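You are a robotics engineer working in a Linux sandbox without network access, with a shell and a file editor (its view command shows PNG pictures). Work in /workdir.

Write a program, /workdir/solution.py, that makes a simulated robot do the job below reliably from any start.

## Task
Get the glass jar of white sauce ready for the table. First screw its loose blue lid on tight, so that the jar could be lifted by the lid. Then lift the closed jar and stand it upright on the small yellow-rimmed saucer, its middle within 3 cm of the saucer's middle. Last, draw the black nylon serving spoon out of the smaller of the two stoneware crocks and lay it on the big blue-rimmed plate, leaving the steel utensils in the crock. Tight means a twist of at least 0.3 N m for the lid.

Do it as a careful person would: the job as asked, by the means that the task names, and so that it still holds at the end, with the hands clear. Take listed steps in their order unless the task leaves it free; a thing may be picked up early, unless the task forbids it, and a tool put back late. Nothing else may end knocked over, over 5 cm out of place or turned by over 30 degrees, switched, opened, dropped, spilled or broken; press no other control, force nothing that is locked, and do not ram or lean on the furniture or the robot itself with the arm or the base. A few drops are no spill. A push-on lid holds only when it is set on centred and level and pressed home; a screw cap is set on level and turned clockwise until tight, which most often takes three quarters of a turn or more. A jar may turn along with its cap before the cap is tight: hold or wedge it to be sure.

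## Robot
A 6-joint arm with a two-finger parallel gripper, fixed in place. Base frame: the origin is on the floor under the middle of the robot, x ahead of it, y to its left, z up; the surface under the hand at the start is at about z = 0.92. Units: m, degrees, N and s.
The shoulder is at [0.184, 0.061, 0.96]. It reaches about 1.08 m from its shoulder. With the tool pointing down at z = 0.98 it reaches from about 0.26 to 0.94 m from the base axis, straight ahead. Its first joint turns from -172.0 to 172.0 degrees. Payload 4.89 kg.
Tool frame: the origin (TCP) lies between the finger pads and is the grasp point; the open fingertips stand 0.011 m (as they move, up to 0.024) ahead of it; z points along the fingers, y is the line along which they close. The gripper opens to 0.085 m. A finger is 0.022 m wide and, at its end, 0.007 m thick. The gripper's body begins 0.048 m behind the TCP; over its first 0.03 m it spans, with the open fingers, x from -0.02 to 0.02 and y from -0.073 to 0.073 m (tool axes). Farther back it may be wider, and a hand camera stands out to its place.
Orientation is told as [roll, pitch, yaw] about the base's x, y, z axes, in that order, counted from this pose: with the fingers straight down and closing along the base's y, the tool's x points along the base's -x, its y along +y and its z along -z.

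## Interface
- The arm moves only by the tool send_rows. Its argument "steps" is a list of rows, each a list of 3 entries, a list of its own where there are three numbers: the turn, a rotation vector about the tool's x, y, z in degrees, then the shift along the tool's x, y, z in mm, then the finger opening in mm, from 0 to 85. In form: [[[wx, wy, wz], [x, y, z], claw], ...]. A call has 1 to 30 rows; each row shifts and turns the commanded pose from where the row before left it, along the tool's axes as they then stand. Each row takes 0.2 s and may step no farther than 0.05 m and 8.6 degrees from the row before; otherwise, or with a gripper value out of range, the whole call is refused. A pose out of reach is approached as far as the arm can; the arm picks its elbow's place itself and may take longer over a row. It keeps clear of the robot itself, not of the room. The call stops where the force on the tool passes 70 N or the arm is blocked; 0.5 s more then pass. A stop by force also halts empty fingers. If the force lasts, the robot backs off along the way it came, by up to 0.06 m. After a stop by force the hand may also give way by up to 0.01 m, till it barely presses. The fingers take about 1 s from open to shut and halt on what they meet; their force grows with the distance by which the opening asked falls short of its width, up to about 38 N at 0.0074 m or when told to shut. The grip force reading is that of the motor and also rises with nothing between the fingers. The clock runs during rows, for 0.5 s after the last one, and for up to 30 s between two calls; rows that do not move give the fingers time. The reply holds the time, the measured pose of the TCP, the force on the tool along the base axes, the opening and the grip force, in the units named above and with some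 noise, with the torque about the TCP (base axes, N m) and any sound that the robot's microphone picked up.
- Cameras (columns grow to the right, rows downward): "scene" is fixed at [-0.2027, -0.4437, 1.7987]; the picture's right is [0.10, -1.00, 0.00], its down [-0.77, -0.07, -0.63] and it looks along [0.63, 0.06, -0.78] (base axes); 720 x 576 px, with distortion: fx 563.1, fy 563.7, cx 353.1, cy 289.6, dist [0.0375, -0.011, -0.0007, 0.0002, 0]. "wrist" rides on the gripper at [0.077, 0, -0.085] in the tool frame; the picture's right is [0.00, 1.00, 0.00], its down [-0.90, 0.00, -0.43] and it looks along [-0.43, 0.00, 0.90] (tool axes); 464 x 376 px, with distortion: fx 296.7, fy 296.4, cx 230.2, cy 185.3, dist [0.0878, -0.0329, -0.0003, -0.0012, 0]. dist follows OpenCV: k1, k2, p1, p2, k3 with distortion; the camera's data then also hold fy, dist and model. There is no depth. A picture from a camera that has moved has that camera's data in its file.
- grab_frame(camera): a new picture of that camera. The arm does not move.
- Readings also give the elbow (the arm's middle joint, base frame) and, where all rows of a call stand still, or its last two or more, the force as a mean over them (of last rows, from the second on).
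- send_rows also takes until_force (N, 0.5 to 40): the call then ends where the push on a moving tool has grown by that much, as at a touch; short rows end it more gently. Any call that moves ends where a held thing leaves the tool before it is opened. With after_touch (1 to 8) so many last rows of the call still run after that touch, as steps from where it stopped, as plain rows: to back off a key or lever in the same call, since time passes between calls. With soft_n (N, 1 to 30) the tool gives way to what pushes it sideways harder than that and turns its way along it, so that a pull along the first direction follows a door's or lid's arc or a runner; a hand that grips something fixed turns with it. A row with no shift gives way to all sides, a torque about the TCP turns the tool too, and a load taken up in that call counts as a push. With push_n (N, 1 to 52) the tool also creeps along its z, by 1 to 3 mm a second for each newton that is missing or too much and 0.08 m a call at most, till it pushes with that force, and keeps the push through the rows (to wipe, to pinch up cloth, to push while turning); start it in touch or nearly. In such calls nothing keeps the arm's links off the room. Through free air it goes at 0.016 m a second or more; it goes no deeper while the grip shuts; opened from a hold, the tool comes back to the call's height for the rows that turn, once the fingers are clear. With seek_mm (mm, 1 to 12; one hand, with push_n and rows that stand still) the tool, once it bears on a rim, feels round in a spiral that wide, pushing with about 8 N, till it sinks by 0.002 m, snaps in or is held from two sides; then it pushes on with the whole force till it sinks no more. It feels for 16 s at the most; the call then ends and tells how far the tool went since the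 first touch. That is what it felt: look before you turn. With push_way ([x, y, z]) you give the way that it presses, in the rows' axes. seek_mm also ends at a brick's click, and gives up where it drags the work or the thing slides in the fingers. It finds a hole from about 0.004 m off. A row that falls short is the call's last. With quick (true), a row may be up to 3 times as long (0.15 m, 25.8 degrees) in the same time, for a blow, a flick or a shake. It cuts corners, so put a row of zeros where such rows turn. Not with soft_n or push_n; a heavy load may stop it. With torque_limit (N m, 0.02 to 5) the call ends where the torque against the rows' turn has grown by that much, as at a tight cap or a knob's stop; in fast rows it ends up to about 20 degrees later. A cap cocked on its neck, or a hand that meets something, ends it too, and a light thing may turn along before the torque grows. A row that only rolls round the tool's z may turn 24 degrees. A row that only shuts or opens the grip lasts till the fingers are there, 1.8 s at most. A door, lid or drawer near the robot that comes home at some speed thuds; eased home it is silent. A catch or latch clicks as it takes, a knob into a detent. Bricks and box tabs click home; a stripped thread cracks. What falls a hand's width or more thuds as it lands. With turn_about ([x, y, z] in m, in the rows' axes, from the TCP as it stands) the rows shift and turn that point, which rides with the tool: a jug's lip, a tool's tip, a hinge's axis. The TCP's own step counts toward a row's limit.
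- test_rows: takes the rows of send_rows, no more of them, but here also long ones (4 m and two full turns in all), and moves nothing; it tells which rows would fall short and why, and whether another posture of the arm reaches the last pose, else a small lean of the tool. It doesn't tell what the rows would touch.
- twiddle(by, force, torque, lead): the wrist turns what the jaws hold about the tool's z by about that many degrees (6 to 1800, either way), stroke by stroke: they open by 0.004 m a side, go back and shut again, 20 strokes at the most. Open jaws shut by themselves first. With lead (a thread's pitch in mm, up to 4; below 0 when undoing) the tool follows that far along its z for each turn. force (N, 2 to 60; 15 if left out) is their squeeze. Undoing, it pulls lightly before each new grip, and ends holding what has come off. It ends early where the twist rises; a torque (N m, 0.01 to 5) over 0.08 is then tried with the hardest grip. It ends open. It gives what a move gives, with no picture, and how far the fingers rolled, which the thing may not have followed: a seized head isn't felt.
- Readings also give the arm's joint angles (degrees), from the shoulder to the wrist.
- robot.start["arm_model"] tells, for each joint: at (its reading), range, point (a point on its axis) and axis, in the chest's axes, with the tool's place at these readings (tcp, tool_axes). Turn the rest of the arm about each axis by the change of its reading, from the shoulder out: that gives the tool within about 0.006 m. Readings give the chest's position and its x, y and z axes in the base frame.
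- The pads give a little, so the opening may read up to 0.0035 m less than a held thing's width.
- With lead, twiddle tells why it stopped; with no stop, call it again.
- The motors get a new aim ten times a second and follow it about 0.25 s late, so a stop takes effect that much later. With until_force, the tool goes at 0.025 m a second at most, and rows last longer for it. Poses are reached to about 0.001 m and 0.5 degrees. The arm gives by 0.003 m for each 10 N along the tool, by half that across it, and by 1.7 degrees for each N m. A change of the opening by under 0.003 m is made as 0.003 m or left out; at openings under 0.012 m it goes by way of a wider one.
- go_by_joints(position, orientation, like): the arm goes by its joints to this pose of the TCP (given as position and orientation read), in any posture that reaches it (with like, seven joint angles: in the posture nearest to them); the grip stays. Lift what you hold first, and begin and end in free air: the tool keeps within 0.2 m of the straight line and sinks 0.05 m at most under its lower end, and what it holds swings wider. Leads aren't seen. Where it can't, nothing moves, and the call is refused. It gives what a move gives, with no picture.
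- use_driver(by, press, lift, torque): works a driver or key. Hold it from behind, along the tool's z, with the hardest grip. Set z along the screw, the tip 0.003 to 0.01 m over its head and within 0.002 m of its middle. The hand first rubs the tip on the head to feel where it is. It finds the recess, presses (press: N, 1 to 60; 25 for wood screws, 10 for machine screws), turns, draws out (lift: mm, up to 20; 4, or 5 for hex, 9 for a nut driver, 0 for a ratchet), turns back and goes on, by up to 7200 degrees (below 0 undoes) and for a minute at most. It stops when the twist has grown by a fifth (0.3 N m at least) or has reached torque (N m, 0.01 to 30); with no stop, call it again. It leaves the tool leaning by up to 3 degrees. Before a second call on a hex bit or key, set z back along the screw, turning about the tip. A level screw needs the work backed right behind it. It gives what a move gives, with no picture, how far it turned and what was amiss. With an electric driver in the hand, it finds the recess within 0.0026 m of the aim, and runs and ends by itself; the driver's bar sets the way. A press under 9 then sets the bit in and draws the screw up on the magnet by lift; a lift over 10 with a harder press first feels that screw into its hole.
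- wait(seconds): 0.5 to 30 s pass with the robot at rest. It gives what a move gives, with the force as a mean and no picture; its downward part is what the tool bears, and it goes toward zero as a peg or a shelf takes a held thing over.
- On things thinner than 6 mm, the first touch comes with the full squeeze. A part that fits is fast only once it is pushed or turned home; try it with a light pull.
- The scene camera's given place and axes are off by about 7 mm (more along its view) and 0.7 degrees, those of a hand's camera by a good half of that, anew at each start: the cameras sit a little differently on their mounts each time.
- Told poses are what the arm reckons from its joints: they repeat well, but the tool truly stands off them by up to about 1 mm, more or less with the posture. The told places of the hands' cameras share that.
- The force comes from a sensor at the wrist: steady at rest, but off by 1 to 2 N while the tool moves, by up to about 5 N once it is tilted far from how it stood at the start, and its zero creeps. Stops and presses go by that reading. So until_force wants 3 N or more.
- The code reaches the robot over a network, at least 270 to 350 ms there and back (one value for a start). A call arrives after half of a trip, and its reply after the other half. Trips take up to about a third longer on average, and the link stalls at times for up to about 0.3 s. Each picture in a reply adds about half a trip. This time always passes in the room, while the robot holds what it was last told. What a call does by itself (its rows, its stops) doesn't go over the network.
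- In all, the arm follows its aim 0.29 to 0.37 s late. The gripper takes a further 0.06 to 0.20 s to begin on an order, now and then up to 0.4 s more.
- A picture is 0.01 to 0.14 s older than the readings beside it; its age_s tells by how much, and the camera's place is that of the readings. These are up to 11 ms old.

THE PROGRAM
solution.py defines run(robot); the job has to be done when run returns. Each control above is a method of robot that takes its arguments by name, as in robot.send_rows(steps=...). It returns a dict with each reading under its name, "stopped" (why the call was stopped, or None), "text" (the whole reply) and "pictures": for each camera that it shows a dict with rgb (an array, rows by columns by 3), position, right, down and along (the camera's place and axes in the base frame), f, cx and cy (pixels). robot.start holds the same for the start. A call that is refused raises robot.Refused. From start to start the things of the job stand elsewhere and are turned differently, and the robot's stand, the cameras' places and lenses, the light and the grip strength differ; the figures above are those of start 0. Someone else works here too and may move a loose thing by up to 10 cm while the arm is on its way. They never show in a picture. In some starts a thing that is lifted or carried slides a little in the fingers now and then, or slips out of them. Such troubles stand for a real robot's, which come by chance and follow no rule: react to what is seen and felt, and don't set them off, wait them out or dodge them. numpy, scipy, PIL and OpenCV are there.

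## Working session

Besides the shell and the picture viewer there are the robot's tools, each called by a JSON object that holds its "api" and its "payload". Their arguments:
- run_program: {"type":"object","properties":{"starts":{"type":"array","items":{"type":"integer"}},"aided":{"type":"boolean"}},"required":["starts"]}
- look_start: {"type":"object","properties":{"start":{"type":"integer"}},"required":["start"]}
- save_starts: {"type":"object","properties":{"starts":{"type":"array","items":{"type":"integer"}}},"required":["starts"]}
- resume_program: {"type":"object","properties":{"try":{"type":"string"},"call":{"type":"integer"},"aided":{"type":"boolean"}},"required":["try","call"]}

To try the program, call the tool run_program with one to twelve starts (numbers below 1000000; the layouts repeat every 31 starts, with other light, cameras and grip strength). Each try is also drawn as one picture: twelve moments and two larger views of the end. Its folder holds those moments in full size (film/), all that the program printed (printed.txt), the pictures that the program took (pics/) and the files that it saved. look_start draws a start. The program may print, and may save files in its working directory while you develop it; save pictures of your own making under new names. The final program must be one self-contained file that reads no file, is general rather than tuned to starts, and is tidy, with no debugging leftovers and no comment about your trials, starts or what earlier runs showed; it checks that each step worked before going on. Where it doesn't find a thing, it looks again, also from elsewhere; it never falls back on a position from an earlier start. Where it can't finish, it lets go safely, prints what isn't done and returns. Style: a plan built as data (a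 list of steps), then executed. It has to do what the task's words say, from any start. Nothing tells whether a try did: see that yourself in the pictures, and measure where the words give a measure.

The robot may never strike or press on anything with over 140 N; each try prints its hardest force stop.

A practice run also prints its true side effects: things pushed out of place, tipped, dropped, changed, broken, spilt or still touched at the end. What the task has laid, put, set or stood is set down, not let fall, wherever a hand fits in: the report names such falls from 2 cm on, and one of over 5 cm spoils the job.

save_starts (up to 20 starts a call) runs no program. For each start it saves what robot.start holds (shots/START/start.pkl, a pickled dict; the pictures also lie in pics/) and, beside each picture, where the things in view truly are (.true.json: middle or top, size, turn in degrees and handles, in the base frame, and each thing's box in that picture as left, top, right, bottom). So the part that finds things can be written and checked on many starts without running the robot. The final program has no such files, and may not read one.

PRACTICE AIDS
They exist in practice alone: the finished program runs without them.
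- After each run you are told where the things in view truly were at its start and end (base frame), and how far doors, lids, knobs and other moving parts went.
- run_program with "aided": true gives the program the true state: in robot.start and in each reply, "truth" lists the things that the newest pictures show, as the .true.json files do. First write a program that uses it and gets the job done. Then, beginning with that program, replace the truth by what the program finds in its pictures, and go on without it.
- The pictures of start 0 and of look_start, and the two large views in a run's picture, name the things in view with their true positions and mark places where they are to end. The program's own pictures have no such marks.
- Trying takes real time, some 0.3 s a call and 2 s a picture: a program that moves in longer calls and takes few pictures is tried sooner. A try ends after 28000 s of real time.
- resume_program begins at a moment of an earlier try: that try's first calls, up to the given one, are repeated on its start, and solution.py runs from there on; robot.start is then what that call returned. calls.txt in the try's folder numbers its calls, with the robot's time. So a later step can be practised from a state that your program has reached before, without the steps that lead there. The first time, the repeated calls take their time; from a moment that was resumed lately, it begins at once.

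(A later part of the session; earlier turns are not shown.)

```bash
cd /workdir && sed -n 420,750p src/c_job.py
```

```text
def take_lid_off(job):
    grasp_z = COUNTER_Z + LID_RESTING_HEIGHT + 0.007
    reach_round_lid(job, lambda jar: [[Pose(at(jar, grasp_z), down(side))] for side in job.sides(jar)])
    job.arm.feel((grasp_z - job.arm.aim.p[2]) * UP, force=5)
    job.grip("lid", LID_WIDTHS, LID_LOAD)
    job.rise()
    set_lid_aside(job)


def screw_lid_tight(job):
    """Bear on the lid with the palm, which pins the jar to the counter, and turn until it is tight."""
    arm, turned = job.arm, 0
    palm_z = COUNTER_Z + CLOSED_JAR_HEIGHT - PALM

    def strokes(jar):
        plans = [[Pose(at(jar, palm_z), down(side - nudge * NUDGE)) for nudge in range(nudges + 1)]
                 for nudges in STROKES for side in job.sides(jar)]
        return [plan + [raised(plan[-1], TRAVEL_Z)] for plan in plans]

    while turned < MOST_TURNING:
        nudges = len(reach_round_lid(job, strokes)) - 2
        if not arm.feel((palm_z - 0.008 - arm.aim.p[2]) * UP, force=5) or arm.pose.p[2] > palm_z + 0.02:
            raise Setback("the palm did not come to lie on the lid")
        if arm.pose.p[2] > palm_z + 0.006:
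            job.rise()
            take_lid_off(job)
            raise Setback("the lid sat askew", resume=have_lid_top_up)
        rest, twists = arm.twist, [0.0]
        arm.press(PALM_PUSH)
        while len(twists) <= nudges and min(twists[-2:]) < TIGHT:
            arm.press(PALM_PUSH, NUDGE, rows=3)
            twists.append(arm.twist - rest)
        arm.press(2)
        job.rise()
        if min(twists[-2:]) >= TIGHT:
            return
        turned += nudges * NUDGE
    raise Setback(f"the lid takes no more than {max(twists):.2f} N m")


def over_saucer(job, hand, place, yaw=0):
    """The hand's pose once it has been swung round the robot's foot to that place."""
    sweep = bearing(place - job.foot) - bearing(hand.p - job.foot)
    return Pose(at(place, hand.p[2]), turn(UP, sweep + yaw) @ hand.R)


def lift_jar(job):
    arm, grasp_z = job.arm, COUNTER_Z + CLOSED_JAR_HEIGHT - 0.004

    def carries(jar):
        lifts = [Pose(at(jar, grasp_z + JAR_LIFT), down(side, lean))
                 for lean in (0, -15, -30) for side in job.sides(jar)]
        return [[at_height(lift, grasp_z), lift, over_saucer(job, lift, job.places["saucer"])] for lift in lifts]

    job.sight_from_above("saucer", SAUCER, within=0.03)
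    reach_round_lid(job, carries)
    empty = arm.burden()
    if arm.feel((grasp_z - arm.aim.p[2]) * UP, force=6):
        raise Setback("the fingers came down on the lid")
    job.grip("jar", LID_WIDTHS, placed(JAR_LOAD, Pose(np.zeros(3), arm.aim.R.T)))
    arm.go(shifted(arm.aim, JAR_LIFT * UP), step=0.008)
    if arm.burden() - empty < 3:
        job.held, job.load = "lid", LID_LOAD
        set_lid_aside(job)
        raise Setback("the lid came off the jar", resume=have_lid_top_up)


def stand_jar_on_saucer(job):
    arm = job.arm
    job.sight("saucer", SAUCER, lambda place: [[over_saucer(job, arm.aim, place, yaw)] for yaw in YAWS],
              within=0.005, ignore=("jar", "saucer"))
    if not arm.feel(-(JAR_LIFT + 0.005) * UP, force=5, step=0.002):
        raise Setback("the jar did not meet the saucer")
    job.release()
    job.places["jar"] = at(arm.pose.p, 0)
    job.rise()


def check_jar(job):
    view = job.sight_from_above("jar", LID_ON_JAR, within=0.02)
    saucer = locate(SAUCER, [view], job.places["saucer"])
    if saucer is None or gap(saucer, job.places["jar"]) > 0.014:
        raise Setback("the jar is not in the middle of the saucer", resume=lift_jar)
    job.places["saucer"] = saucer


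def spoon_grasp(spoon, roll):
    """The hand's pose on the spoon's neck, leaning back towards the bowl; rolled by 0 or 180, on its flat sides."""
    axis, width, _ = (spoon.R @ turn([1, 0, 0], roll)).T
    R = tool_axes(np.cos(np.radians(35)) * width - np.sin(np.radians(35)) * axis, -axis)
    return Pose(spoon.p - (NECK + 0.01 * abs(heading(roll)[1])) * axis - 0.010 * R[:, 2], R)


def drawing(spoon, hand):
    """Poses that draw the spoon up along itself over the crock's rim, leaning it towards the hand."""
    axis = spoon.R[:, 0]
    to_rim = (spoon.p[2] - COUNTER_Z - SMALL_CROCK_HEIGHT) / axis[2]
    rim, inside = spoon.p - to_rim * axis, SPOON_LENGTH - BOWL_HALF[0] - to_rim
    pivot = np.cross(hand.R[:, 2], axis)
    return [swung(shifted(hand, share * (inside + 0.035) * axis), rim, turn(pivot, lean))
            for share, lean in ((0, 0), (0.25, 0), (0.5, 6), (0.75, 14), (1, 22))]


def hold_spoon(job, in_hand):
    job.grip("spoon", HANDLE_WIDTHS, placed(SPOON_LOAD, in_hand))
    job.spoon = in_hand


def look_into_crock(job):
    """Pictures of the small crock's utensils from the open side, and the black spoon among them."""
    crock, out = job.places["crock"], job.wall()[1]
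    away = np.sign(np.cross(out, crock - job.places["big crock"])[2])
    target, views = at(crock, COUNTER_Z + 0.265), []
    for angles in ((5, 30, 55), (-20, 70), (18, 42)):
        for angle in angles:
            way = heading(bearing(out) + away * angle)
            with suppress(Setback):
                job.approach([[camera_facing(target + far * way + 0.075 * UP, target)] for far in (0.32, 0.37)])
                views.append(job.camera.look())
        spoon = find_spoon(views, crock) if len(views) > 1 else None
        if spoon is not None:
            return views, spoon
        if job.spoon is not None:
            raise Setback("the spoon is no longer in the crock", resume=pick_up_fallen_spoon)
    job.survey({}, crocks_too=True)
    raise Setback("could not see the black spoon in the crock")


def reach_for_spoon(job, spoon):
    """Bring the hand before the spoon, if it can be from the room and along its flat sides; gives the roll."""
    for rolls in ((0, 180), range(30, 360, 30)):
        rolls = sorted(rolls, key=lambda roll: spoon_grasp(spoon, roll).R[:, 2] @ job.wall()[1])
        grasps = [spoon_grasp(spoon, roll) for roll in rolls]
        with suppress(Setback):
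            return rolls[job.approach([[backed(grasp, 0.17)] + drawing(spoon, grasp) for grasp in grasps],
                                      ignore_there=("utensils", "crock"))]
    raise Setback("the hand cannot get at the spoon")


def grip_spoon(job):
    arm = job.arm
    views, spoon = look_into_crock(job)
    arm.fingers(40)
    roll = reach_for_spoon(job, spoon)
    arm.go(backed(spoon_grasp(spoon, roll), 0.09), step=0.02)
    views.append(job.camera.look())
    spoon = refit_spoon(views, spoon)[1]
    if spoon_likeness(views[-1:], spoon.p[None], spoon.R[None], band=3.0)[0] < 0.3:
        raise Setback("the spoon does not stand between the fingers")
    grasp = spoon_grasp(spoon, roll)
    arm.go(backed(grasp, 0.05), step=0.02)
    if arm.feel(0.05 * grasp.R[:, 2], force=5, step=0.005):
        raise Setback("the fingers met something on the way to the spoon")
    hold_spoon(job, seen_from(grasp, spoon))


def draw_spoon(job):
    arm, hand = job.arm, job.taken_at
    poses = drawing(Pose(hand.p + hand.R @ job.spoon.p, hand.R @ job.spoon.R), hand)
    arm.follow(polyline([arm.aim] + poses[1:], step=0.012))
    arm.go(shifted(arm.aim, 0.15 * job.wall()[1]), step=0.02)
    if arm.width < HANDLE_WIDTHS[0]:
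        raise Setback("the spoon is no longer in the fingers")


def look_on_plate(job):
    view = job.sight_from_above("plate", PLATE, within=0.02)
    return find_spoon_on_plate(view, job.places["plate"])


def look_on_counter(job, near, height):
    job.approach([[camera_over(near + short * heading(side), COUNTER_Z + height, side, lean)]
                  for short, lean in ((0.13, 0), (0.25, -10)) for side in job.sides()])
    return find_spoon_on_counter(job.camera.look(), near, job.wall())


def along_spoon(spoon, from_bowl=SPOON_MIDDLE):
    """The place on the counter under the spoon's handle, so far from the middle of its bowl."""
    return at(spoon.p - from_bowl * spoon.R[:, 0], 0)


def search_counter(job):
    """Look over the counter before the crocks and round the plate, and more closely at each likely spot."""
    crock, plate = job.places["crock"], job.places["plate"]
    before, along = crock + 0.2 * job.wall()[1], 0.2 * unit(job.places["big crock"] - crock)
    finds = [(0.0, None)]
    for near in (before, plate, before - along, before + along, before - 2 * along, plate - along):
        with suppress(Setback):
            finds.append(look_on_counter(job, along_spoon(look_on_counter(job, near, 0.46)[1]), 0.39))
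        if finds[-1][0] > LYING_SURE:
            break
    score, spoon = max(finds, key=lambda find: find[0])
    if score < LYING_LIKELY:
        raise Setback("could not find the spoon", resume=grip_spoon)
    return spoon


def pick_up_fallen_spoon(job):
    """A spoon that has slipped out of the fingers lies flat somewhere: take it from above, by its edges."""
    if job.held:
        return
    job.release()
    arm, spoon = job.arm, look_on_plate(job) or search_counter(job)
    arm.fingers(36)
    grasp_z = COUNTER_Z + fingertips(0) + 0.001
    grasps = [Pose(at(along_spoon(spoon, from_bowl), grasp_z), down(bearing(end * spoon.R[:, 0])))
              for from_bowl in (0.1, 0.07, 0.14, 0.2, 0.24) for end in (1, -1)]
    on_plate = gap(along_spoon(spoon, 0.1), job.places["plate"]) < BULK["plate"][0][1]
    job.approach([[shifted(grasp, 0.05 * UP), grasp] for grasp in grasps], ignore=("plate",) * on_plate)
    if arm.feel(-0.056 * UP, force=4):
        arm.go(shifted(arm.pose, 0.003 * UP))
    hold_spoon(job, seen_from(arm.pose, raised(spoon, arm.pose.p[2] - 0.02)))
    job.rise()


def laying(job, plate, way, roll):
    """The hand's pose with the spoon on the plate, its bowl on the bearing `way`."""
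    axis = job.spoon.R[:, 0]
    lying = basis(heading(way) + 0.05 * UP, -UP) @ turn([1, 0, 0], roll)
    R = lying @ basis(axis, UP).T
    neck = at(plate + 0.042 * heading(way), COUNTER_Z + PLATE_FLOOR + 0.02)
    return Pose(neck - R @ (job.spoon.p - NECK * axis), R)


def lay_spoon_on_plate(job):
    arm = job.arm
    outward = bearing(job.where("plate", PLATE) - job.foot)
    on_edge = abs(job.spoon.R[1, 2]) > 0.7
    ways = [(outward + offset, roll) for offset in YAWS for roll in ((25, -25) if on_edge else (0,))]

    def stands(place):
        lays = [laying(job, place, way, roll) for way, roll in ways]
        return [[shifted(lay, 0.12 * UP), lay, backed(lay, 0.08)] for lay in lays]

    job.sight("plate", PLATE, stands, within=0.012, ignore=("plate",))
    arm.go(shifted(arm.aim, -0.04 * UP), step=0.01)
    if not arm.feel(-0.09 * UP, force=3):
        raise Setback("the spoon did not meet the plate")
    job.release(14, 22, 32)
    arm.go(backed(arm.aim, 0.06), step=0.006)
    job.rise()
    job.release()


def check_spoon(job):
    spoon = look_on_plate(job)
    if spoon is None or gap(along_spoon(spoon), job.places["plate"]) > 0.08:
        raise Setback("the spoon does not lie on the plate", resume=pick_up_fallen_spoon)


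# ---------------------------------------------------------------- the plan

# A step that needs something in the hand names the step that fetches it.
Step = namedtuple("Step", "task action fetch", defaults=[None])

PLAN = [
    Step("find the things", look_around),
    Step("calibrate the hand's camera", calibrate_camera),
    Step("have the lid lie top up", have_lid_top_up),
    Step("pick up the lid", pick_up_lid, fetch=have_lid_top_up),
    Step("set the lid on the jar", set_lid_on_jar, fetch=have_lid_top_up),
    Step("screw the lid tight", screw_lid_tight),
    Step("lift the jar", lift_jar),
    Step("stand the jar on the saucer", stand_jar_on_saucer, fetch=lift_jar),
    Step("check the jar on the saucer", check_jar),
    Step("take hold of the black spoon", grip_spoon),
    Step("draw the spoon out of the crock", draw_spoon, fetch=grip_spoon),
    Step("have the spoon in the hand", pick_up_fallen_spoon),
    Step("lay the spoon on the plate", lay_spoon_on_plate, fetch=pick_up_fallen_spoon),
    Step("check the spoon on the plate", check_spoon),
]
TRIES = 4


def put_down(job):
    """Set what is held down where it was taken (the spoon: straight down), and let go."""
    arm = job.arm
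    if job.held != "spoon":
        with suppress(Setback):
            job.approach([[shifted(job.taken_at, JAR_LIFT * UP)]], ignore=("jar", "saucer") * (job.held == "jar"))
    arm.feel((COUNTER_Z - arm.aim.p[2]) * UP, force=5)
    job.release()


def recover(job, let_go):
    """After a setback: notice an empty hand, let go if need be, and get clear of the work."""
    arm = job.arm
    if job.held:
        arm.fingers(SHUT)
        if arm.width < (HANDLE_WIDTHS if job.held == "spoon" else LID_WIDTHS)[0]:
            job.held, job.load = None, NO_LOAD
        elif let_go or job.held == "jar":
            put_down(job)
    if not job.held:
        upright = arm.aim.R[2, 2] < -0.9
        job.release(OPEN if upright else max(arm.opening, 40))
        if not upright:
            arm.go(backed(arm.aim, 0.1), step=0.02)
    job.rise()


def run(robot):
    job, setbacks, number = Job(robot), Counter(), 0
    actions = [step.action for step in PLAN]
    while number < len(PLAN):
        step = PLAN[number]
        try:
            step.action(job)
            number += 1
        except (Setback, robot.Refused) as setback:
            print(f"{step.task}: {setback}")
            setbacks[step] += 1
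            giving_up = setbacks[step] >= TRIES
            number = actions.index(getattr(setback, "resume", None) or step.action)
            fetch = PLAN[number].fetch
            try:
                recover(job, let_go=giving_up or not fetch)
            except (Setback, robot.Refused) as trouble:
                print(f"getting clear: {trouble}")
            if fetch and not job.held:
                number = actions.index(fetch)
            if giving_up:
                print("Not done: " + "; ".join(step.task for step in PLAN[number:]) + ".")
                return
    print("Done: the closed jar stands on the saucer and the black spoon lies on the plate.")
```

```bash
cd /workdir && cat src/b_vision.py; cat src/z_debug.py src/z_eyes.py src/z_askew.py; cat lg.sh ed.py
```

```text
# ---------------------------------------------------------------- seeing

# A round, upright thing: the map in which it stands out, and the lower and the upper rim of its
# outline in pictures, as (radius, height over the counter).
Shape = namedtuple("Shape", "tone lower upper")

LID = Shape("blue", (0.0294, -0.003), (0.0292, 0.0115))
HELD_LID = LID._replace(tone="glossy")          # so close to the camera, glare may turn much of it white
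LID_ON_JAR = Shape("blue", (0.0294, 0.1465), (0.0292, 0.161))
JAR = Shape("bright", (0.037, 0.004), (0.036, 0.11))
JAR_MOUTH = Shape("bright", (0.024, 0.14), (0.024, 0.14))
SAUCER = Shape("bright", (0.0695, 0.014), (0.0695, 0.014))
PLATE = Shape("bright", (0.1215, 0.02), (0.1215, 0.02))
CROCK = Shape("tan", (0.064, 0.002), (0.066, 0.15))
BIG_CROCK = Shape("tan", (0.078, 0.002), (0.08, 0.16))

LIKELY = 0.45                           # a thing counts as seen where this share of its outline shows
LYING_LIKELY, LYING_SURE = 0.16, 0.22   # how well the spoon's faint outline on the counter has to match
BANDS = (10, 6, 4)                      # pixels within which edges are sought, pass by pass
BLUR = 0.3                              # pixels by which a light thing spreads over a dark ground
HOLD_BIAS = np.array([0.0006, 0, 0])    # a held lid shows this much farther from the camera than it is
MOUNT_SPREAD = np.array([0.004] * 3 + [0.007] * 3)      # how far the camera may sit off (m, rad)


class View:
    """A picture of the hand's camera, as maps in which a step of 1 is a clear contrast."""

    def __init__(self, picture, camera, hand, screen):
        self.camera, self.hand = camera, hand
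        self.told = Pose(np.array(picture["position"]),
                         np.column_stack([picture["right"], picture["down"], picture["along"]]))
        self.K = np.array([[picture["f"], 0, picture["cx"]], [0, picture["fy"], picture["cy"]], [0, 0, 1]])
        self.dist = np.array(picture["dist"], float)
        rgb = cv2.GaussianBlur(np.asarray(picture["rgb"], np.float32), (0, 0), 0.8)
        lit = rgb[rgb.min(2) >= np.median(rgb.min(2))] + 1
        red, green, blue = np.moveaxis(rgb / np.median(lit / lit[:, 1:2], 0), 2, 0)
        self.maps = {"bright": np.log(rgb.max(2) + 15) / 0.45,
                     "blue": np.clip((blue - 1.08 * red - 5) / 22, 0, 1),
                     "tan": (green - blue) / (green + blue + 25) / 0.1}
        self.maps["glossy"] = np.maximum(self.maps["blue"], np.clip((rgb[..., 2] - 215) / 25, 0, 1))
        self.sharp = {"bright": [rgb.max(2)], "blue": [blue - red, 0.7 * blue], "tan": [green - blue]}
        self.sharp["glossy"] = self.sharp["blue"]
        self.size = np.array(red.shape[::-1])
        self.clear = self.clear_of(screen)

    def clear_of(self, balls):
        """Which pixels are not covered by these balls (given in the tool frame)."""
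        columns, rows = np.meshgrid(*(np.arange(0, n, 4.0) for n in self.size))
        camera = seen_from(self.hand, self.pose())
        rays = self.rays(np.stack([columns, rows], -1)) @ camera.R.T
        rays /= np.linalg.norm(rays, axis=-1, keepdims=True)
        towards = balls[:, :3] - camera.p
        covered = rays @ towards.T > np.sqrt(np.maximum(np.sum(towards ** 2, 1) - balls[:, 3] ** 2, 0))
        return cv2.dilate(covered.any(-1).astype(np.uint8), np.ones((3, 3), np.uint8)) == 0

    def pose(self, mount=None):
        """Where the camera truly was, given how it sits on its mount."""
        mount = self.camera.mount if mount is None else mount
        return Pose(self.told.p + self.told.R @ mount[:3], self.told.R @ cv2.Rodrigues(mount[3:])[0])

    def rays(self, pixels):
        flat = cv2.undistortPoints(pixels.reshape(-1, 1, 2).astype(float), self.K, self.dist).reshape(pixels.shape)
        return np.concatenate([flat, np.ones(flat.shape[:-1] + (1,))], -1)

    def project(self, points):
        """The pixels of these places; far outside the picture for places that the camera cannot see."""
        pose = self.pose()
        X, Y, Z = np.moveaxis((points - pose.p) @ pose.R, -1, 0)
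        x, y = X / np.maximum(Z, 1e-3), Y / np.maximum(Z, 1e-3)
        r2 = np.minimum(x * x + y * y, 2.0)
        k1, k2, p1, p2, k3 = self.dist
        radial = 1 + r2 * (k1 + r2 * (k2 + r2 * k3))
        u = x * radial + 2 * p1 * x * y + p2 * (r2 + 2 * x * x)
        v = y * radial + 2 * p2 * x * y + p1 * (r2 + 2 * y * y)
        return np.stack([u, v], -1) * np.diag(self.K)[:2] + self.K[:2, 2]

    def shows(self, pixels):
        inside = np.all((pixels >= 1) & (pixels < self.size - 2), -1)
        cells = (np.clip(pixels, 0, self.size - 1) / 4).astype(int)
        return inside & self.clear[cells[..., 1], cells[..., 0]]


def sample(image, pixels):
    return map_coordinates(image, [pixels[..., 1], pixels[..., 0]], order=1, mode="nearest")


def outline(shape, places, eye, count):
    """A shape's outline at each place, as seen from the eye.

    Gives, for each of its points, the spot on the axis, the way out from it, the radius there
    and whether it does lie on the outline.
    """
    (r0, z0), (r1, z1) = shape.lower, shape.upper
    offset = (eye - places)[:, None]
    distance, facing = np.hypot(offset[..., 0], offset[..., 1]), np.arctan2(offset[..., 1], offset[..., 0])
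    tangent = np.arccos(np.minimum(r1 / np.maximum(distance, 1e-6), 1))
    around = np.linspace(-np.pi, np.pi, count, endpoint=False) + 0 * tangent
    levels = np.linspace(0, 1, int(count * (z1 - z0) / (8 * r1)) + 2)[1:-1] + 0 * tangent
    angles = facing + np.hstack([around, tangent + 0 * levels, -tangent + 0 * levels])
    share = np.hstack([np.abs(around) >= tangent, levels, levels])
    counts = np.hstack([np.ones(around.shape, bool)] + [(distance > 2 * r1) & (levels > 0)] * 2)
    axis = places[:, None] + (COUNTER_Z + z0 + share * (z1 - z0))[..., None] * UP
    return axis, np.stack([np.cos(angles), np.sin(angles), 0 * angles], -1), r0 + share * (r1 - r0), counts


def likeness(shape, views, places, band, doubt):
    """For each place, the share of the shape's outline there that the pictures bear out."""
    support, seen = np.zeros(len(places)), np.zeros(len(places))
    for view in views:
        middles = view.project(places + (COUNTER_Z + shape.lower[1]) * UP)
        near = np.flatnonzero(np.all(np.abs(middles - view.size / 2) < 0.7 * view.size, 1))
        axis, out, radius, counts = outline(shape, places[near], view.pose().p, 32)
        inner, outer = (view.project(axis + (radius + step)[..., None] * out) for step in (-band, band))
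        counts &= view.shows(inner) & view.shows(outer)
        tone = view.maps[shape.tone]
        support[near] += np.sum(counts * np.clip(sample(tone, inner) - sample(tone, outer), -1, 1), 1)
        seen[near] += counts.sum(1)
    return support / (seen + doubt)


def grid(middle, reach, step):
    x, y = np.meshgrid(*[np.arange(-reach, reach + step / 2, step)] * 2)
    return at(middle, 0) + np.column_stack([x.ravel(), y.ravel(), 0 * x.ravel()])[np.hypot(x, y).ravel() <= reach]


Edges = namedtuple("Edges", "view rays z radius")


def edges(shape, view, place, band):
    """The steepest steps in the picture across the shape's outline, within a band of pixels."""
    eye = view.pose().p
    axis, out, radius, counts = (part[0] for part in outline(shape, place[None], eye, 120))
    steps = np.linspace(-band, band, 41) * np.linalg.norm(axis - eye, axis=1).mean() / view.K[0, 0]
    pixels = view.project(axis[:, None] + (radius[:, None] + steps)[..., None] * out[:, None])
    images = view.sharp[shape.tone] if band == BANDS[-1] else [view.maps[shape.tone]]
    drop = np.max([-np.gradient(sample(image, pixels), axis=1) for image in images], 0)
    peak = np.argmax(drop, 1)
    weights = np.maximum(drop - 0.6 * drop.max(1, keepdims=True), 0) * (np.abs(np.arange(41) - peak[:, None]) < 50 / band)
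    tone = sample(view.maps[shape.tone], pixels)
    counts &= view.shows(pixels).all(1) & (peak > 1) & (peak < 39) & (np.ptp(tone, axis=1) > 0.3) & weights.any(1)
    found = np.sum(pixels * weights[..., None], 1)[counts] / weights[counts].sum(1, keepdims=True)
    rays = view.rays(found) if len(found) else np.zeros((0, 3))
    return Edges(view, rays, axis[counts, 2] - place[2], radius[counts])


def misfit(found, place, mount=None):
    """By how many pixels these edges lie outside the outline of a shape at that place."""
    pose = found.view.pose(mount)
    rays = found.rays @ pose.R.T
    depth = (found.z + place[2] - pose.p[2]) / rays[:, 2]
    spots = pose.p + depth[:, None] * rays - place
    out = spots[:, :2] / np.hypot(spots[:, :1], spots[:, 1:2])
    slant = np.hypot(1, np.sum(out * rays[:, :2], 1) / rays[:, 2])
    return (np.hypot(spots[:, 0], spots[:, 1]) - found.radius) / slant * found.view.K[0, 0] / depth - BLUR


def robust_fit(residuals, first, scale):
    return least_squares(residuals, first, loss="cauchy", f_scale=0.7, x_scale=scale).x


def polish(shape, views, place, free=2):
    """Fit a shape's place (with three free values: its height too) to the edges in the pictures."""
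    place = np.array(place, float)
    for band in BANDS:
        found = [edges(shape, view, place, band) for view in views]
        if sum(len(part.z) for part in found) < 20:
            return None if band == BANDS[0] else place
        place[:free] = robust_fit(lambda x: np.concatenate([misfit(part, np.r_[x, place[free:]]) for part in found]),
                                  place[:free], 0.001)
    return place


def centre_of_rings(shape, views, place):
    """The place about which the rings of a jar, seen from straight above, run most truly."""
    spokes = np.array([heading(angle) for angle in range(0, 360, 5)])
    rings = np.arange(0.018, 0.04, 0.0004)[:, None, None] * spokes + (COUNTER_Z + shape.upper[1]) * UP
    for reach, step in ((0.007, 0.001), (0.001, 0.0002)):
        places = grid(place, reach, step)
        tones = sample(views[0].maps[shape.tone], views[0].project(places[:, None, None] + rings))
        steps = np.clip(np.diff(tones, axis=1), -0.3, 0.3)
        place = places[np.argmax(np.sum(steps.mean(2) ** 2, 1))]
    return place


def locate(shape, views, near):
    """The place of a thing that is thought to stand near the given one; None if it does not show."""
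    places = grid(near, 0.13, 0.004)
    scores = likeness(shape, views, places, 0.006, doubt=8)
    if scores.max() < LIKELY:
        return None
    return (centre_of_rings if shape is JAR_MOUTH else polish)(shape, views, places[np.argmax(scores)])


def find_crocks(views, foot):
    """The two crocks by name, told apart by which size fits where; empty unless both show."""
    places = grid(foot, 1.05, 0.008)
    small, big = (likeness(shape, views, places, 0.007, doubt=14) for shape in (CROCK, BIG_CROCK))
    here = np.linalg.norm(places - places[np.argmax(small + big)], axis=1) < 0.1
    small, big = max((small * here, big * ~here), (small * ~here, big * here),
                     key=lambda pair: pair[0].max() + pair[1].max())
    found = {"crock": polish(CROCK, views, places[np.argmax(small)]),
             "big crock": polish(BIG_CROCK, views, places[np.argmax(big)])}
    return found if min(small.max(), big.max()) > LIKELY and all(p is not None for p in found.values()) else {}


def find_thing(shape, views, foot, crocks, needed):
    """Search the whole counter, but for where the crocks stand, for a shape."""
    places = grid(foot, 1.0, 0.008)
    places = places[cdist(places, crocks).min(1) > 0.06 + shape.lower[0]]
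    scores = likeness(shape, views, places, 0.007, doubt=14)
    return polish(shape, views, places[np.argmax(scores)]) if scores.max() > needed else None


def lid_in_hand(view, depth=None):
    """The middle of the held lid's top in the tool frame; more exact where its depth there is given."""
    upright = Pose(at((0, 0), COUNTER_Z + LID_HEIGHT), TOOL_DOWN)
    camera = seen_from(view.hand, view.told)
    view = copy(view)
    view.hand, view.told = upright, Pose(upright.p + upright.R @ camera.p, upright.R @ camera.R)
    view.clear = view.clear_of(np.array([[0, y, 0.008, 0.015] for y in (-0.036, 0.036)]))
    depths = np.arange(-0.02, 0.018, 0.002) if depth is None else [depth]
    places = np.vstack([grid((0, 0), 0.014, 0.002) - z * UP for z in depths])
    scores = likeness(HELD_LID, [view], places, 0.003, doubt=4)
    place = polish(HELD_LID, [view], places[np.argmax(scores)], free=3 if depth is None else 2)
    if scores.max() < LIKELY or place is None:
        raise Setback("the lid does not show between the fingers")
    return upright.R.T @ place + HOLD_BIAS


def spoon_likeness(views, bowls, axes, band):
    """How well the pictures bear out a black spoon with its bowl at each place and with these axes."""
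    angles = np.linspace(0, 2 * np.pi, 20, endpoint=False)
    circle = np.column_stack([np.cos(angles), np.sin(angles)])
    support, seen = 0.0, 0.0
    for view in views:
        middle = view.project(bowls)[:, None]
        spans = np.swapaxes(axes, 1, 2) * BOWL_HALF[:, None]
        spans = (view.project(bowls[:, None] + spans) - view.project(bowls[:, None] - spans)) / 2
        ellipse = np.linalg.cholesky(np.swapaxes(spans, 1, 2) @ spans + 1e-6 * np.eye(2))
        rim, out = circle @ np.swapaxes(ellipse, 1, 2), circle @ np.linalg.inv(ellipse)
        out /= np.linalg.norm(out, axis=2, keepdims=True)
        inner = middle + rim * (1 - np.minimum(0.7, band / np.sum(rim * out, 2, keepdims=True)))
        outer = middle + rim + band * out
        handle = view.project(bowls[:, None] - np.array([0.05, 0.058, 0.066])[:, None] * axes[:, None, :, 0])
        across = spans[:, :1, ::-1] * [1, -1] / np.linalg.norm(spans[:, :1], axis=2, keepdims=True)
        across *= band + 0.2 * np.linalg.norm(across @ ellipse, axis=2, keepdims=True)
        inner, outer = np.hstack([inner, handle, handle]), np.hstack([outer, handle + across, handle - across])
        counts = view.shows(inner) & view.shows(outer)
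        tone = view.maps["bright"]
        support += np.sum(counts * np.tanh(sample(tone, outer) - sample(tone, inner)), 1)
        seen += counts.sum(1)
    return support / np.maximum(seen, 20 * len(views))


def refit_spoon(views, spoon, spread=0.003):
    """Improve a spoon's pose by trying ever smaller changes to it; gives the score too."""
    chance = np.random.default_rng(0)
    for scale in np.geomspace(1, 0.1, 14):
        changes = chance.normal(size=(400, 6)) * scale * spread * [1, 1, 1, 60, 25, 25]
        changes[0] = 0
        bowls = spoon.p + changes[:, :3]
        axes = spoon.R @ Rotation.from_rotvec(changes[:, 3:]).as_matrix()
        scores = spoon_likeness(views, bowls, axes, band=2.0)
        spoon = Pose(bowls[np.argmax(scores)], axes[np.argmax(scores)])
    return scores.max(), spoon


def find_spoon(views, crock):
    """The black spoon that leans in the crock: the middle of its bowl and its axes (length, width, face)."""
    places = grid(crock, 0.12, 0.005)
    leaning = (places - crock) * (1 + CROCK_FLOOR_RADIUS / np.linalg.norm(places - crock + 1e-6, axis=1)[:, None])
    reach = SPOON_LENGTH - BOWL_HALF[0]
    rise = np.sqrt(reach ** 2 - np.sum(leaning ** 2, 1))[:, None] * UP
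    bowls = places + rise + (COUNTER_Z + 0.008) * UP
    upright = np.array([basis(axis, np.array([1.0, 0, 0])) for axis in leaning + rise])
    tries = [(bowls + lift * UP, upright @ turn([1, 0, 0], roll)) for roll in range(0, 180, 20) for lift in (0, 0.01)]
    bowls, axes = (np.concatenate(part) for part in zip(*tries))
    scores = spoon_likeness(views, bowls, axes, band=4.0)
    fits = []
    for _ in range(3):
        best = np.argmax(scores)
        fits.append(refit_spoon(views, Pose(bowls[best], axes[best]), spread=0.005))
        scores[np.linalg.norm(bowls - bowls[best], axis=1) < 0.025] = -1
    score, spoon = max(fits, key=lambda fit: fit[0])
    return spoon if score > LIKELY + 0.1 else None


def edge_field(image, faint):
    """Where an image has sharp edges and which way they run, whichever side of them is the lighter."""
    along_rows, along_columns = np.gradient(image)
    slope = along_columns + 1j * along_rows
    return (slope ** 2 / (np.abs(slope) ** 2 + faint ** 2)).astype(np.complex64)


def lying(bowl, angle):
    return Pose(bowl, basis(heading(angle), heading(angle + 90)))


def under_spoon(spoon, places):
    """Which of the places lie under the bowl, and which under the handle, of a spoon that lies flat."""
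    along, across = (places - spoon.p) @ spoon.R[:, 0], np.abs((places - spoon.p) @ spoon.R[:, 1])
    return (np.hypot(along / BOWL_HALF[0], across / BOWL_HALF[1]) < 1,
            (along < -BOWL_HALF[0]) & (along > BOWL_HALF[0] - SPOON_LENGTH)
            & (across < np.where(along < -SHAFT_END, GRIP_HALF, SHAFT_HALF)))


def find_spoon_on_plate(view, plate):
    """The spoon whose shape best covers what is dark on the white plate; None if it is not there."""
    places = grid(plate, PLATE.upper[0] - 0.01, 0.002) + (COUNTER_Z + PLATE.upper[1] + 0.006) * UP
    places = places[view.shows(view.project(places))]
    tones = sample(view.maps["bright"], view.project(places))
    dark = tones < np.median(tones) - 1.1
    if dark.sum() < 250:
        return None

    def overlap(spoon):
        covered = np.logical_or(*under_spoon(spoon, places))
        return np.sum(covered & dark) / np.sum(covered | dark)

    middle = places[dark].mean(0)
    angle = bearing(np.linalg.eigh(np.cov(places[dark].T))[1][:, -1])
    spoon = max((lying(middle + shift * heading(way), way) for way in (angle, angle + 180)
                 for shift in np.arange(-0.05, SPOON_LENGTH, 0.003)), key=overlap)
    return spoon if overlap(spoon) > LIKELY else None


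def find_spoon_on_counter(view, near, wall):
    """The spoon where it lies on the counter, told from the dark wood by its sharp outline.

    The picture is straightened as if seen from above; bowl and handle are tried at every place and turn.
    Gives the best match and its pose.
    """
    cells = np.stack(np.meshgrid(*[0.002 * np.arange(-192, 192)] * 2, [0.0]), -1)[:, :, 0]
    places = at(near, COUNTER_Z + 0.006) + cells
    on_counter = np.abs((places - wall[0]) @ wall[1] - COUNTER_DEPTH / 2) < COUNTER_DEPTH / 2
    pixels = view.project(places)
    field = on_counter * view.shows(pixels) * edge_field(sample(view.maps["bright"], pixels), 0.08)
    field = fft2(field - gaussian_filter(field, 5))
    finds = []
    for angle in range(0, 360, 2):
        spoon = lying(SPOON_MIDDLE * heading(angle), angle)
        stencils = [edge_field(cv2.GaussianBlur(np.float32(part), (0, 0), 0.6), 0.2)
                    for part in under_spoon(spoon, cells)]
        scores = np.min([ifft2(field * fft2(np.fft.ifftshift(stencil)).conj()).real / np.abs(stencil).sum()
                         for stencil in stencils], 0)
        finds.append((scores.max(), shifted(spoon, places.reshape(-1, 3)[np.argmax(scores)])))
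    return max(finds, key=lambda find: find[0])


class Camera:
    """The hand's camera, and what is known of how it sits on its mount."""

    def __init__(self, robot, arm):
        self.robot, self.arm = robot, arm
        self.mount = np.zeros(6)

    def look(self, load=()):
        picture = self.robot.grab_frame(camera="wrist")["pictures"]["wrist"]
        return View(picture, self, self.arm.pose, np.vstack([hand_balls(self.arm.width)[:-2], *load]))

    def calibrate(self, views, near):
        """Fit the mount and the lid's place to views of the lid from several sides; gives that place."""
        def residuals(x):
            return np.concatenate([misfit(part, at(x[6:], 0), x[:6]) for part in found] + [x[:6] / MOUNT_SPREAD])

        before, places = self.mount, [locate(LID, [view], near) for view in views]
        if all(place is not None for place in places):
            x = np.r_[before, np.mean(places, 0)[:2]]
            for band in BANDS:
                found = [edges(LID, view, place, band) for view, place in zip(views, places)]
                x = robust_fit(residuals, least_squares(residuals, x, x_scale=0.001).x, 0.001)
                self.mount, places = x[:6], [at(x[6:], 0)] * len(views)
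            misfits = [np.abs(misfit(part, places[0])) for part in found]
            if all(np.sum(part < 1) > 50 for part in misfits) and np.all(np.abs(self.mount) < 5 * MOUNT_SPREAD):
                return places[0]
        self.mount = before
        raise Setback("the views of the lid do not agree")


# ---- development logging
import builtins, time as _time
def log(*a):
    with open('log.txt','a') as f: builtins.print(*a,file=f)
_skip=('time','position','orientation','force','ft_torque','gripper_width','grasp_force','joint angles','elbow','chest position','chest axes',"joints allow a turn about the tool's z of")
def _logged(name):
    f=getattr(Arm,name)
    def g(self,*a,**k):
        try: return f(self,*a,**k)
        finally:
            r=self.reading
            log('   ',name,{x:y for x,y in k.items()} if name=='_call' else '',len(a[0]) if name=='_call' else '','t',r['time'],'p',r['position'],'F',r['force'],'Tz',r['ft_torque'][2],'w',r['gripper_width'],r['grasp_force'],'j7',r['joint angles'][6],*[l[:130] for l in r['text'].split('\n') if l.split(':')[0] not in _skip and not l.startswith('mean force')])
    setattr(Arm,name,g)
_logged('_call');_logged('burden');_logged('change_posture')
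def _wrap(step):
    def g(job,**k):
        log('STEP',step.task);t=_time.process_time()
        try: return step.action(job,**k)
        except Exception as e:
            log('SETBACK',repr(e));raise
        finally: log('  cpu %.1f'%(_time.process_time()-t))
    g.__name__=step.action.__name__
    globals()[g.__name__]=g
    return g
_new={s.action:_wrap(s) for s in PLAN}
PLAN=[s._replace(action=_new[s.action],fetch=_new.get(s.fetch)) for s in PLAN]
_cf=Arm.can_follow
def _cf2(self,poses):
    r=_cf(self,poses)
    if not r: log('    test_rows says no')
    return r
Arm.can_follow=_cf2
_ap=Job.approach
def _ap2(self,options,**k):
    t=_time.process_time();n=_ap(self,options,**k);log('    approach option',n,'of',len(options),'cpu %.1f'%(_time.process_time()-t));return n
Job.approach=_ap2
_run=run
def run(robot):
    if 'scene' not in robot.start.get('pictures',{}):
        log('RESUMED',list(robot.start))
        r=robot.grab_frame(camera='scene');w=robot.wait(seconds=0.5)
        st=dict(robot.start);st.update(w);st['pictures']=r['pictures'];st['truth']=r.get('truth',[])
        robot.start=st
    return _run(robot)
import json as _json, inspect as _inspect
TRUE={}
def _note(r):
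    seen={}
    for t in r.get('truth') or []: seen.setdefault(t['name'],t)
    for n,t in seen.items():
        if n=='serving spoon' and max(t['size'])<0.33: continue
        if n in TRUE and np.linalg.norm(np.subtract(TRUE[n]['centre'],t['centre']))>0.003: log('     moved',n,TRUE[n]['centre'],t['centre'],t['yaw'],t['tilt'])
        TRUE[n]=t
    return seen
def _look(s,load=()):
    if not TRUE: _note(s.robot.start)
    r=s.robot.grab_frame(camera='wrist');seen=_note(r)
    st=[f.function for f in _inspect.stack()[1:5]];log('  look',st[:3])
    with open('looks.jsonl','a') as f: f.write(_json.dumps(dict(pos=list(map(float,r['pictures']['wrist']['position'])),stack=st,truth=dict(TRUE),seen=list(seen),p=list(s.arm.pose.p),R=s.arm.pose.R.tolist(),width=s.arm.width,load=np.array(load).tolist(),mount=list(s.mount)))+'\n')
    return View(r['pictures']['wrist'],s,s.arm.pose,np.vstack([hand_balls(s.arm.width)[:-2],*load]))
Camera.look=_look
_NAMES={LID:'lid',LID_ON_JAR:'lid',JAR:'jar of pasta sauce',JAR_MOUTH:'jar of pasta sauce',SAUCER:'saucer',PLATE:'dinner plate'}
_SH={v:k for k,v in globals().items() if isinstance(v,Shape)}
_score=[0]
_lk=likeness
def likeness(*a,**k):
    s=_lk(*a,**k);_score.append(s.max());return s
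def _err(shape,p):
    t=TRUE.get(_NAMES.get(shape))
    return '' if t is None or p is None else 'err %s'%(1000*(p-at(t['centre'],0)))[:2].round(1)
def _spy(name):
    f=globals()[name]
    def g(shape,*a,**k):
        p=f(shape,*a,**k);log('     ',name,_SH[shape],'%.2f'%_score[-1],None if p is None else p[:2].round(4),_err(shape,p));return p
    globals()[name]=g
_spy('locate');_spy('find_thing')
_fc=find_crocks
def find_crocks(*a):
    r=_fc(*a);log('      crocks',np.round(_score[-2:],2),{k:v[:2].round(3).tolist() for k,v in r.items()});return r
_lh=lid_in_hand
def lid_in_hand(v,depth=None):
    h=_lh(v,depth);t=TRUE.get('lid')
    log('      hold %.2f'%_score[-1],(1000*h).round(1),'' if t is None else 'err %s'%(1000*(h+[0,0,0.007]-v.hand.R.T@(t['centre']-v.hand.p))).round(1));return h
_cal=Camera.calibrate
def _cal2(s,*a):
    p=_cal(s,*a);log('      mount',(1000*s.mount[:3]).round(1),np.degrees(s.mount[3:]).round(2),_err(LID,p));return p
Camera.calibrate=_cal2
_rs=refit_spoon
def refit_spoon(*a,**k):
    r=_rs(*a,**k);log('      spoon %.2f'%r[0],r[1].p.round(3),r[1].R[:,0].round(2),r[1].R[:,1].round(2));return r
def _sperr(sp):
    t=TRUE.get('serving spoon')
    if sp is None or t is None: return str(t and t['centre'])
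    m=along_spoon(sp);return '%s %d err %.0f %.0f %s'%(m[:2].round(3),bearing(sp.R[:,0]),1000*gap(m,t['centre']),wrapped(bearing(sp.R[:,0])-t['yaw']),t['centre'])
_fl=find_spoon_on_counter
def find_spoon_on_counter(*a):
    r=_fl(*a);log('      lying %.2f'%r[0],_sperr(r[1]));return r
_fp=find_spoon_on_plate
def find_spoon_on_plate(*a):
    r=_fp(*a);log('      onplate',r is not None,_sperr(r));return r

# ---- development only: set the lid down off centre the first time, and stop after screwing
_rng=np.random.default_rng()
_first=[True]
_rel=Job.release
def _rel2(job,*a):
    if _first[0] and job.held=='lid' and 'set_lid_on_jar' in [f.function for f in _inspect.stack()]:
        _first[0]=False;arm=job.arm;d=_rng.uniform(0.003,0.012);w=_rng.uniform(0,360)
        arm.go(shifted(arm.aim,0.014*UP));arm.go(shifted(arm.aim,d*heading(w)));arm.feel(-0.02*UP,force=4,step=0.002);log('FORCED ASKEW',d,w-job.side())
    _rel(job,*a)
Job.release=_rel2
PLAN=PLAN[:7]
sed -E "s/stopped in row [0-9]*: the force on the tool changed.*/TOUCH/; s/_call //; s/np.float64//; s/\{\} //; s/jar of pasta sauce/jar/g" "$1" | grep -v "^  cpu" | cut -c1-${2:-170}
def sub(f,a,b):
    s=open(f).read();assert s.count(a)==1,(f,a,s.count(a));open(f,'w').write(s.replace(a,b))
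def between(f,a,b,new):
    s=open(f).read();i=s.index(a);j=s.index(b,i);open(f,'w').write(s[:i]+new+s[j:])
V,J,H='src/b_vision.py','src/c_job.py','src/a_head.py'
```

```bash
cd /workdir && ls; ls -d */ | head -50; ls runs 2>/dev/null | tail -20
```

```text
aided.py
data.py
ed.py
geo.py
lg.sh
lib0.py
mk.sh
mlook.py
mont.py
mounts.pkl
off.py
pics
ref.pkl
rep.py
runs
shots
slips.py
solution.py
sq.sh
src
src_bak1
src_bak2
start0
t1.py
t10.py
t11.py
t12.py
t13.py
t14.py
t15.py
t16.py
t17.py
t18.py
t19.py
t2.py
t20.py
t21.py
t22.py
t23.py
t24.py
t25.py
t26.py
t27.py
t3.py
t4.py
t5.py
t6.py
t7.py
t8.py
t9.py
tab.py
v
vis.py
pics/
runs/
shots/
src/
src_bak1/
src_bak2/
start0/
v/
028_start72
028_start73
028_start74
028_start75
028_start76
029_start64
029_start72
029_start75
029_start76
029_start77
030_start72
030_start75
030_start77
030_start78
031_start72
031_start75
031_start77
031_start79
031_start80
031_start81
```

```bash
cd /workdir && ls runs/031_start80; ./lg.sh runs/031_start80/log.txt 200 | sed -n '/STEP pick up the lid/,$p' | head -80
```

```text
calls.txt
film
film.png
log.txt
looks.jsonl
pics
printed.txt
solution.py
STEP pick up the lid
    1 t 140.1 p [0.2706, -0.4556, 0.978] F [-0.1, 0.5, -0.1] Tz -0.01 w 0.0764 0.1 j7 -15.6
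    9 t 143.4 p [0.2709, -0.4571, 0.98] F [-0.4, 0.3, 0.4] Tz 0.02 w 0.0764 0.2 j7 -15.6
    approach option 0 of 18 cpu 0.0
  look ['sight', 'take_lid', 'pick_up_lid']
      locate LID 0.78 [ 0.2712 -0.4563] err [ 0.2 -1.3]
    1 t 145.1 p [0.27, -0.4563, 0.97] F [-0.1, 0.1, 0.3] Tz 0.01 w 0.0764 0.2 j7 -15.7
    {'until_force': 5} 10 t 148.2 p [0.2707, -0.4565, 0.9407] F [0.2, -0.2, 0.3] Tz 0.01 w 0.0764 0.1 j7 -15.7
    1 t 150.7 p [0.2707, -0.4565, 0.9409] F [0.0, 0.0, 0.3] Tz 0.01 w 0.0605 29.0 j7 -15.7
    13 t 154.3 p [0.2706, -0.4559, 1.1304] F [-0.1, 0.2, 0.0] Tz -0.01 w 0.0596 26.9 j7 -15.7
STEP set the lid on the jar
    12 t 158.1 p [0.3829, -0.5954, 1.1535] F [-0.8, 0.7, 0.0] Tz -0.02 w 0.0596 27.5 j7 -7.3
    approach option 0 of 18 cpu 0.0
     moved lid [0.271, -0.455, 0.927] [0.381, -0.592, 1.145] 140.0 10
  look ['sight', 'set_lid_on_jar', 'g']
      locate JAR 0.80 [ 0.3649 -0.5417] err [0.9 2.3]
    3 t 160.7 p [0.39, -0.5969, 1.1535] F [-0.5, 0.4, -0.3] Tz -0.03 w 0.0596 27.3 j7 -6.8
    approach option 0 of 18 cpu 0.0
     moved lid [0.381, -0.592, 1.145] [0.388, -0.594, 1.145] 140.0 10
  look ['sight', 'set_lid_on_jar', 'g']
      locate JAR_MOUTH 0.80 [ 0.3645 -0.5453] err [ 0.5 -1.3]
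      hold 0.81 [-0.  -1.1  1.9] err [-2.  -0.5 -0. ]
    4 t 163.2 p [0.3644, -0.5445, 1.1214] F [0.0, 0.1, 0.2] Tz 0.0 w 0.0591 27.3 j7 -8.1
     moved lid [0.388, -0.594, 1.145] [0.363, -0.543, 1.119] 141.0 1
  look ['confirm', 'set_lid_on_jar', 'g']
      locate JAR 0.81 [ 0.3637 -0.5446] err [-0.3 -0.6]
    3 t 165.4 p [0.3692, -0.5427, 1.1086] F [-0.7, 0.2, 0.6] Tz 0.02 w 0.0591 26.9 j7 -7.6
    {'until_force': 4} 15 t 168.0 p [0.3692, -0.5429, 1.0973] F [0.0, 0.1, 1.0] Tz 0.01 w 0.0591 27.1 j7 -7.6 TOUCH
     moved lid [0.363, -0.543, 1.119] [0.368, -0.542, 1.094] 141.0 1
  look ['set_lid_on_jar', 'g', 'run']
SETBACK Setback('the lid does not show between the fingers')
    1 t 169.7 p [0.3691, -0.5429, 1.0973] F [0.0, -0.1, 0.7] Tz 0.01 w 0.0591 27.0 j7 -7.6
    3 t 171.4 p [0.3691, -0.5424, 1.1297] F [-0.1, 0.0, 0.0] Tz -0.01 w 0.0591 27.2 j7 -7.6
STEP set the lid on the jar
    6 t 174.1 p [0.3907, -0.6007, 1.1524] F [-0.7, 0.5, 0.1] Tz -0.05 w 0.0591 26.8 j7 -6.7
    approach option 0 of 18 cpu 0.0
     moved lid [0.368, -0.542, 1.094] [0.389, -0.599, 1.15] 141.0 11
  look ['sight', 'set_lid_on_jar', 'g']
      locate JAR 0.80 [ 0.3661 -0.5481] err [ 2.1 -4.1]
    3 t 176.6 p [0.3918, -0.6034, 1.1522] F [-0.7, 0.7, 0.0] Tz -0.03 w 0.0591 27.2 j7 -6.7
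    approach option 0 of 18 cpu 0.0
     moved lid [0.389, -0.599, 1.15] [0.39, -0.602, 1.15] 141.0 11
     moved poppy mug [0.824, -0.52, 1.473] [0.719, -0.626, 1.473] -135.0 68
  look ['sight', 'set_lid_on_jar', 'g']
      locate JAR_MOUTH 0.79 [ 0.3641 -0.5445] err [ 0.1 -0.5]
    3 t 179.2 p [0.3899, -0.6, 1.1533] F [-0.5, 0.2, -0.3] Tz -0.02 w 0.0591 27.5 j7 -6.8
    approach option 0 of 18 cpu 0.0
     moved lid [0.39, -0.602, 1.15] [0.389, -0.598, 1.151] 141.0 11
  look ['sight', 'set_lid_on_jar', 'g']
      locate JAR_MOUTH 0.78 [ 0.3645 -0.5447] err [ 0.5 -0.7]
      hold 0.74 [-0.3 -0.7 -3.8] err [-2.1 -0.7  0.5]
    4 t 181.6 p [0.365, -0.5442, 1.1146] F [-0.3, 0.1, 0.0] Tz 0.01 w 0.0591 27.2 j7 -8.0
     moved lid [0.389, -0.598, 1.151] [0.364, -0.543, 1.112] 141.0 1
  look ['confirm', 'set_lid_on_jar', 'g']
      locate JAR 0.81 [ 0.3635 -0.5448] err [-0.5 -0.8]
    3 t 183.8 p [0.3698, -0.5419, 1.1022] F [-0.1, -0.1, 0.3] Tz 0.01 w 0.0591 26.6 j7 -7.5
    {'until_force': 4} 15 t 185.8 p [0.3699, -0.542, 1.0972] F [0.0, 0.1, 0.8] Tz 0.01 w 0.0591 26.8 j7 -7.5 TOUCH
     moved lid [0.364, -0.543, 1.112] [0.369, -0.541, 1.094] 141.0 1
  look ['set_lid_on_jar', 'g', 'run']
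SETBACK Setback('the lid does not show between the fingers')
    1 t 187.6 p [0.3699, -0.542, 1.0972] F [0.1, 0.0, 0.9] Tz 0.01 w 0.0591 26.9 j7 -7.5
    3 t 189.2 p [0.3699, -0.542, 1.1293] F [-0.1, 0.4, -0.2] Tz 0.0 w 0.0591 26.6 j7 -7.5
STEP set the lid on the jar
    6 t 191.7 p [0.39, -0.6007, 1.1527] F [-0.4, 0.7, 0.3] Tz -0.01 w 0.0591 27.3 j7 -6.7
    approach option 0 of 18 cpu 0.0
     moved lid [0.369, -0.541, 1.094] [0.389, -0.599, 1.15] 141.0 11
  look ['sight', 'set_lid_on_jar', 'g']
      locate JAR 0.80 [ 0.3672 -0.5473] err [ 3.2 -3.3]
    3 t 194.3 p [0.3923, -0.6027, 1.1525] F [-0.4, 0.7, -0.1] Tz -0.02 w 0.0591 26.9 j7 -6.6
    approach option 0 of 18 cpu 0.0
  look ['sight', 'set_lid_on_jar', 'g']
      locate JAR_MOUTH 0.79 [ 0.3642 -0.5445] err [ 0.2 -0.5]
    3 t 197.0 p [0.3894, -0.5998, 1.1523] F [-0.6, 0.5, 0.2] Tz -0.03 w 0.0591 27.0 j7 -6.8
    approach option 0 of 18 cpu 0.0
     moved lid [0.391, -0.601, 1.15] [0.388, -0.598, 1.15] 141.0 11
  look ['sight', 'set_lid_on_jar', 'g']
      locate JAR_MOUTH 0.78 [ 0.3644 -0.5449] err [ 0.4 -0.9]
      hold 0.74 [-0.5 -0.6 -4.2] err [-2.3 -0.1  0.1]
    4 t 199.5 p [0.3644, -0.5437, 1.1148] F [-0.3, 0.1, 0.2] Tz -0.01 w 0.0591 26.6 j7 -8.0
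     moved lid [0.388, -0.598, 1.15] [0.363, -0.543, 1.112] 141.0 0
```

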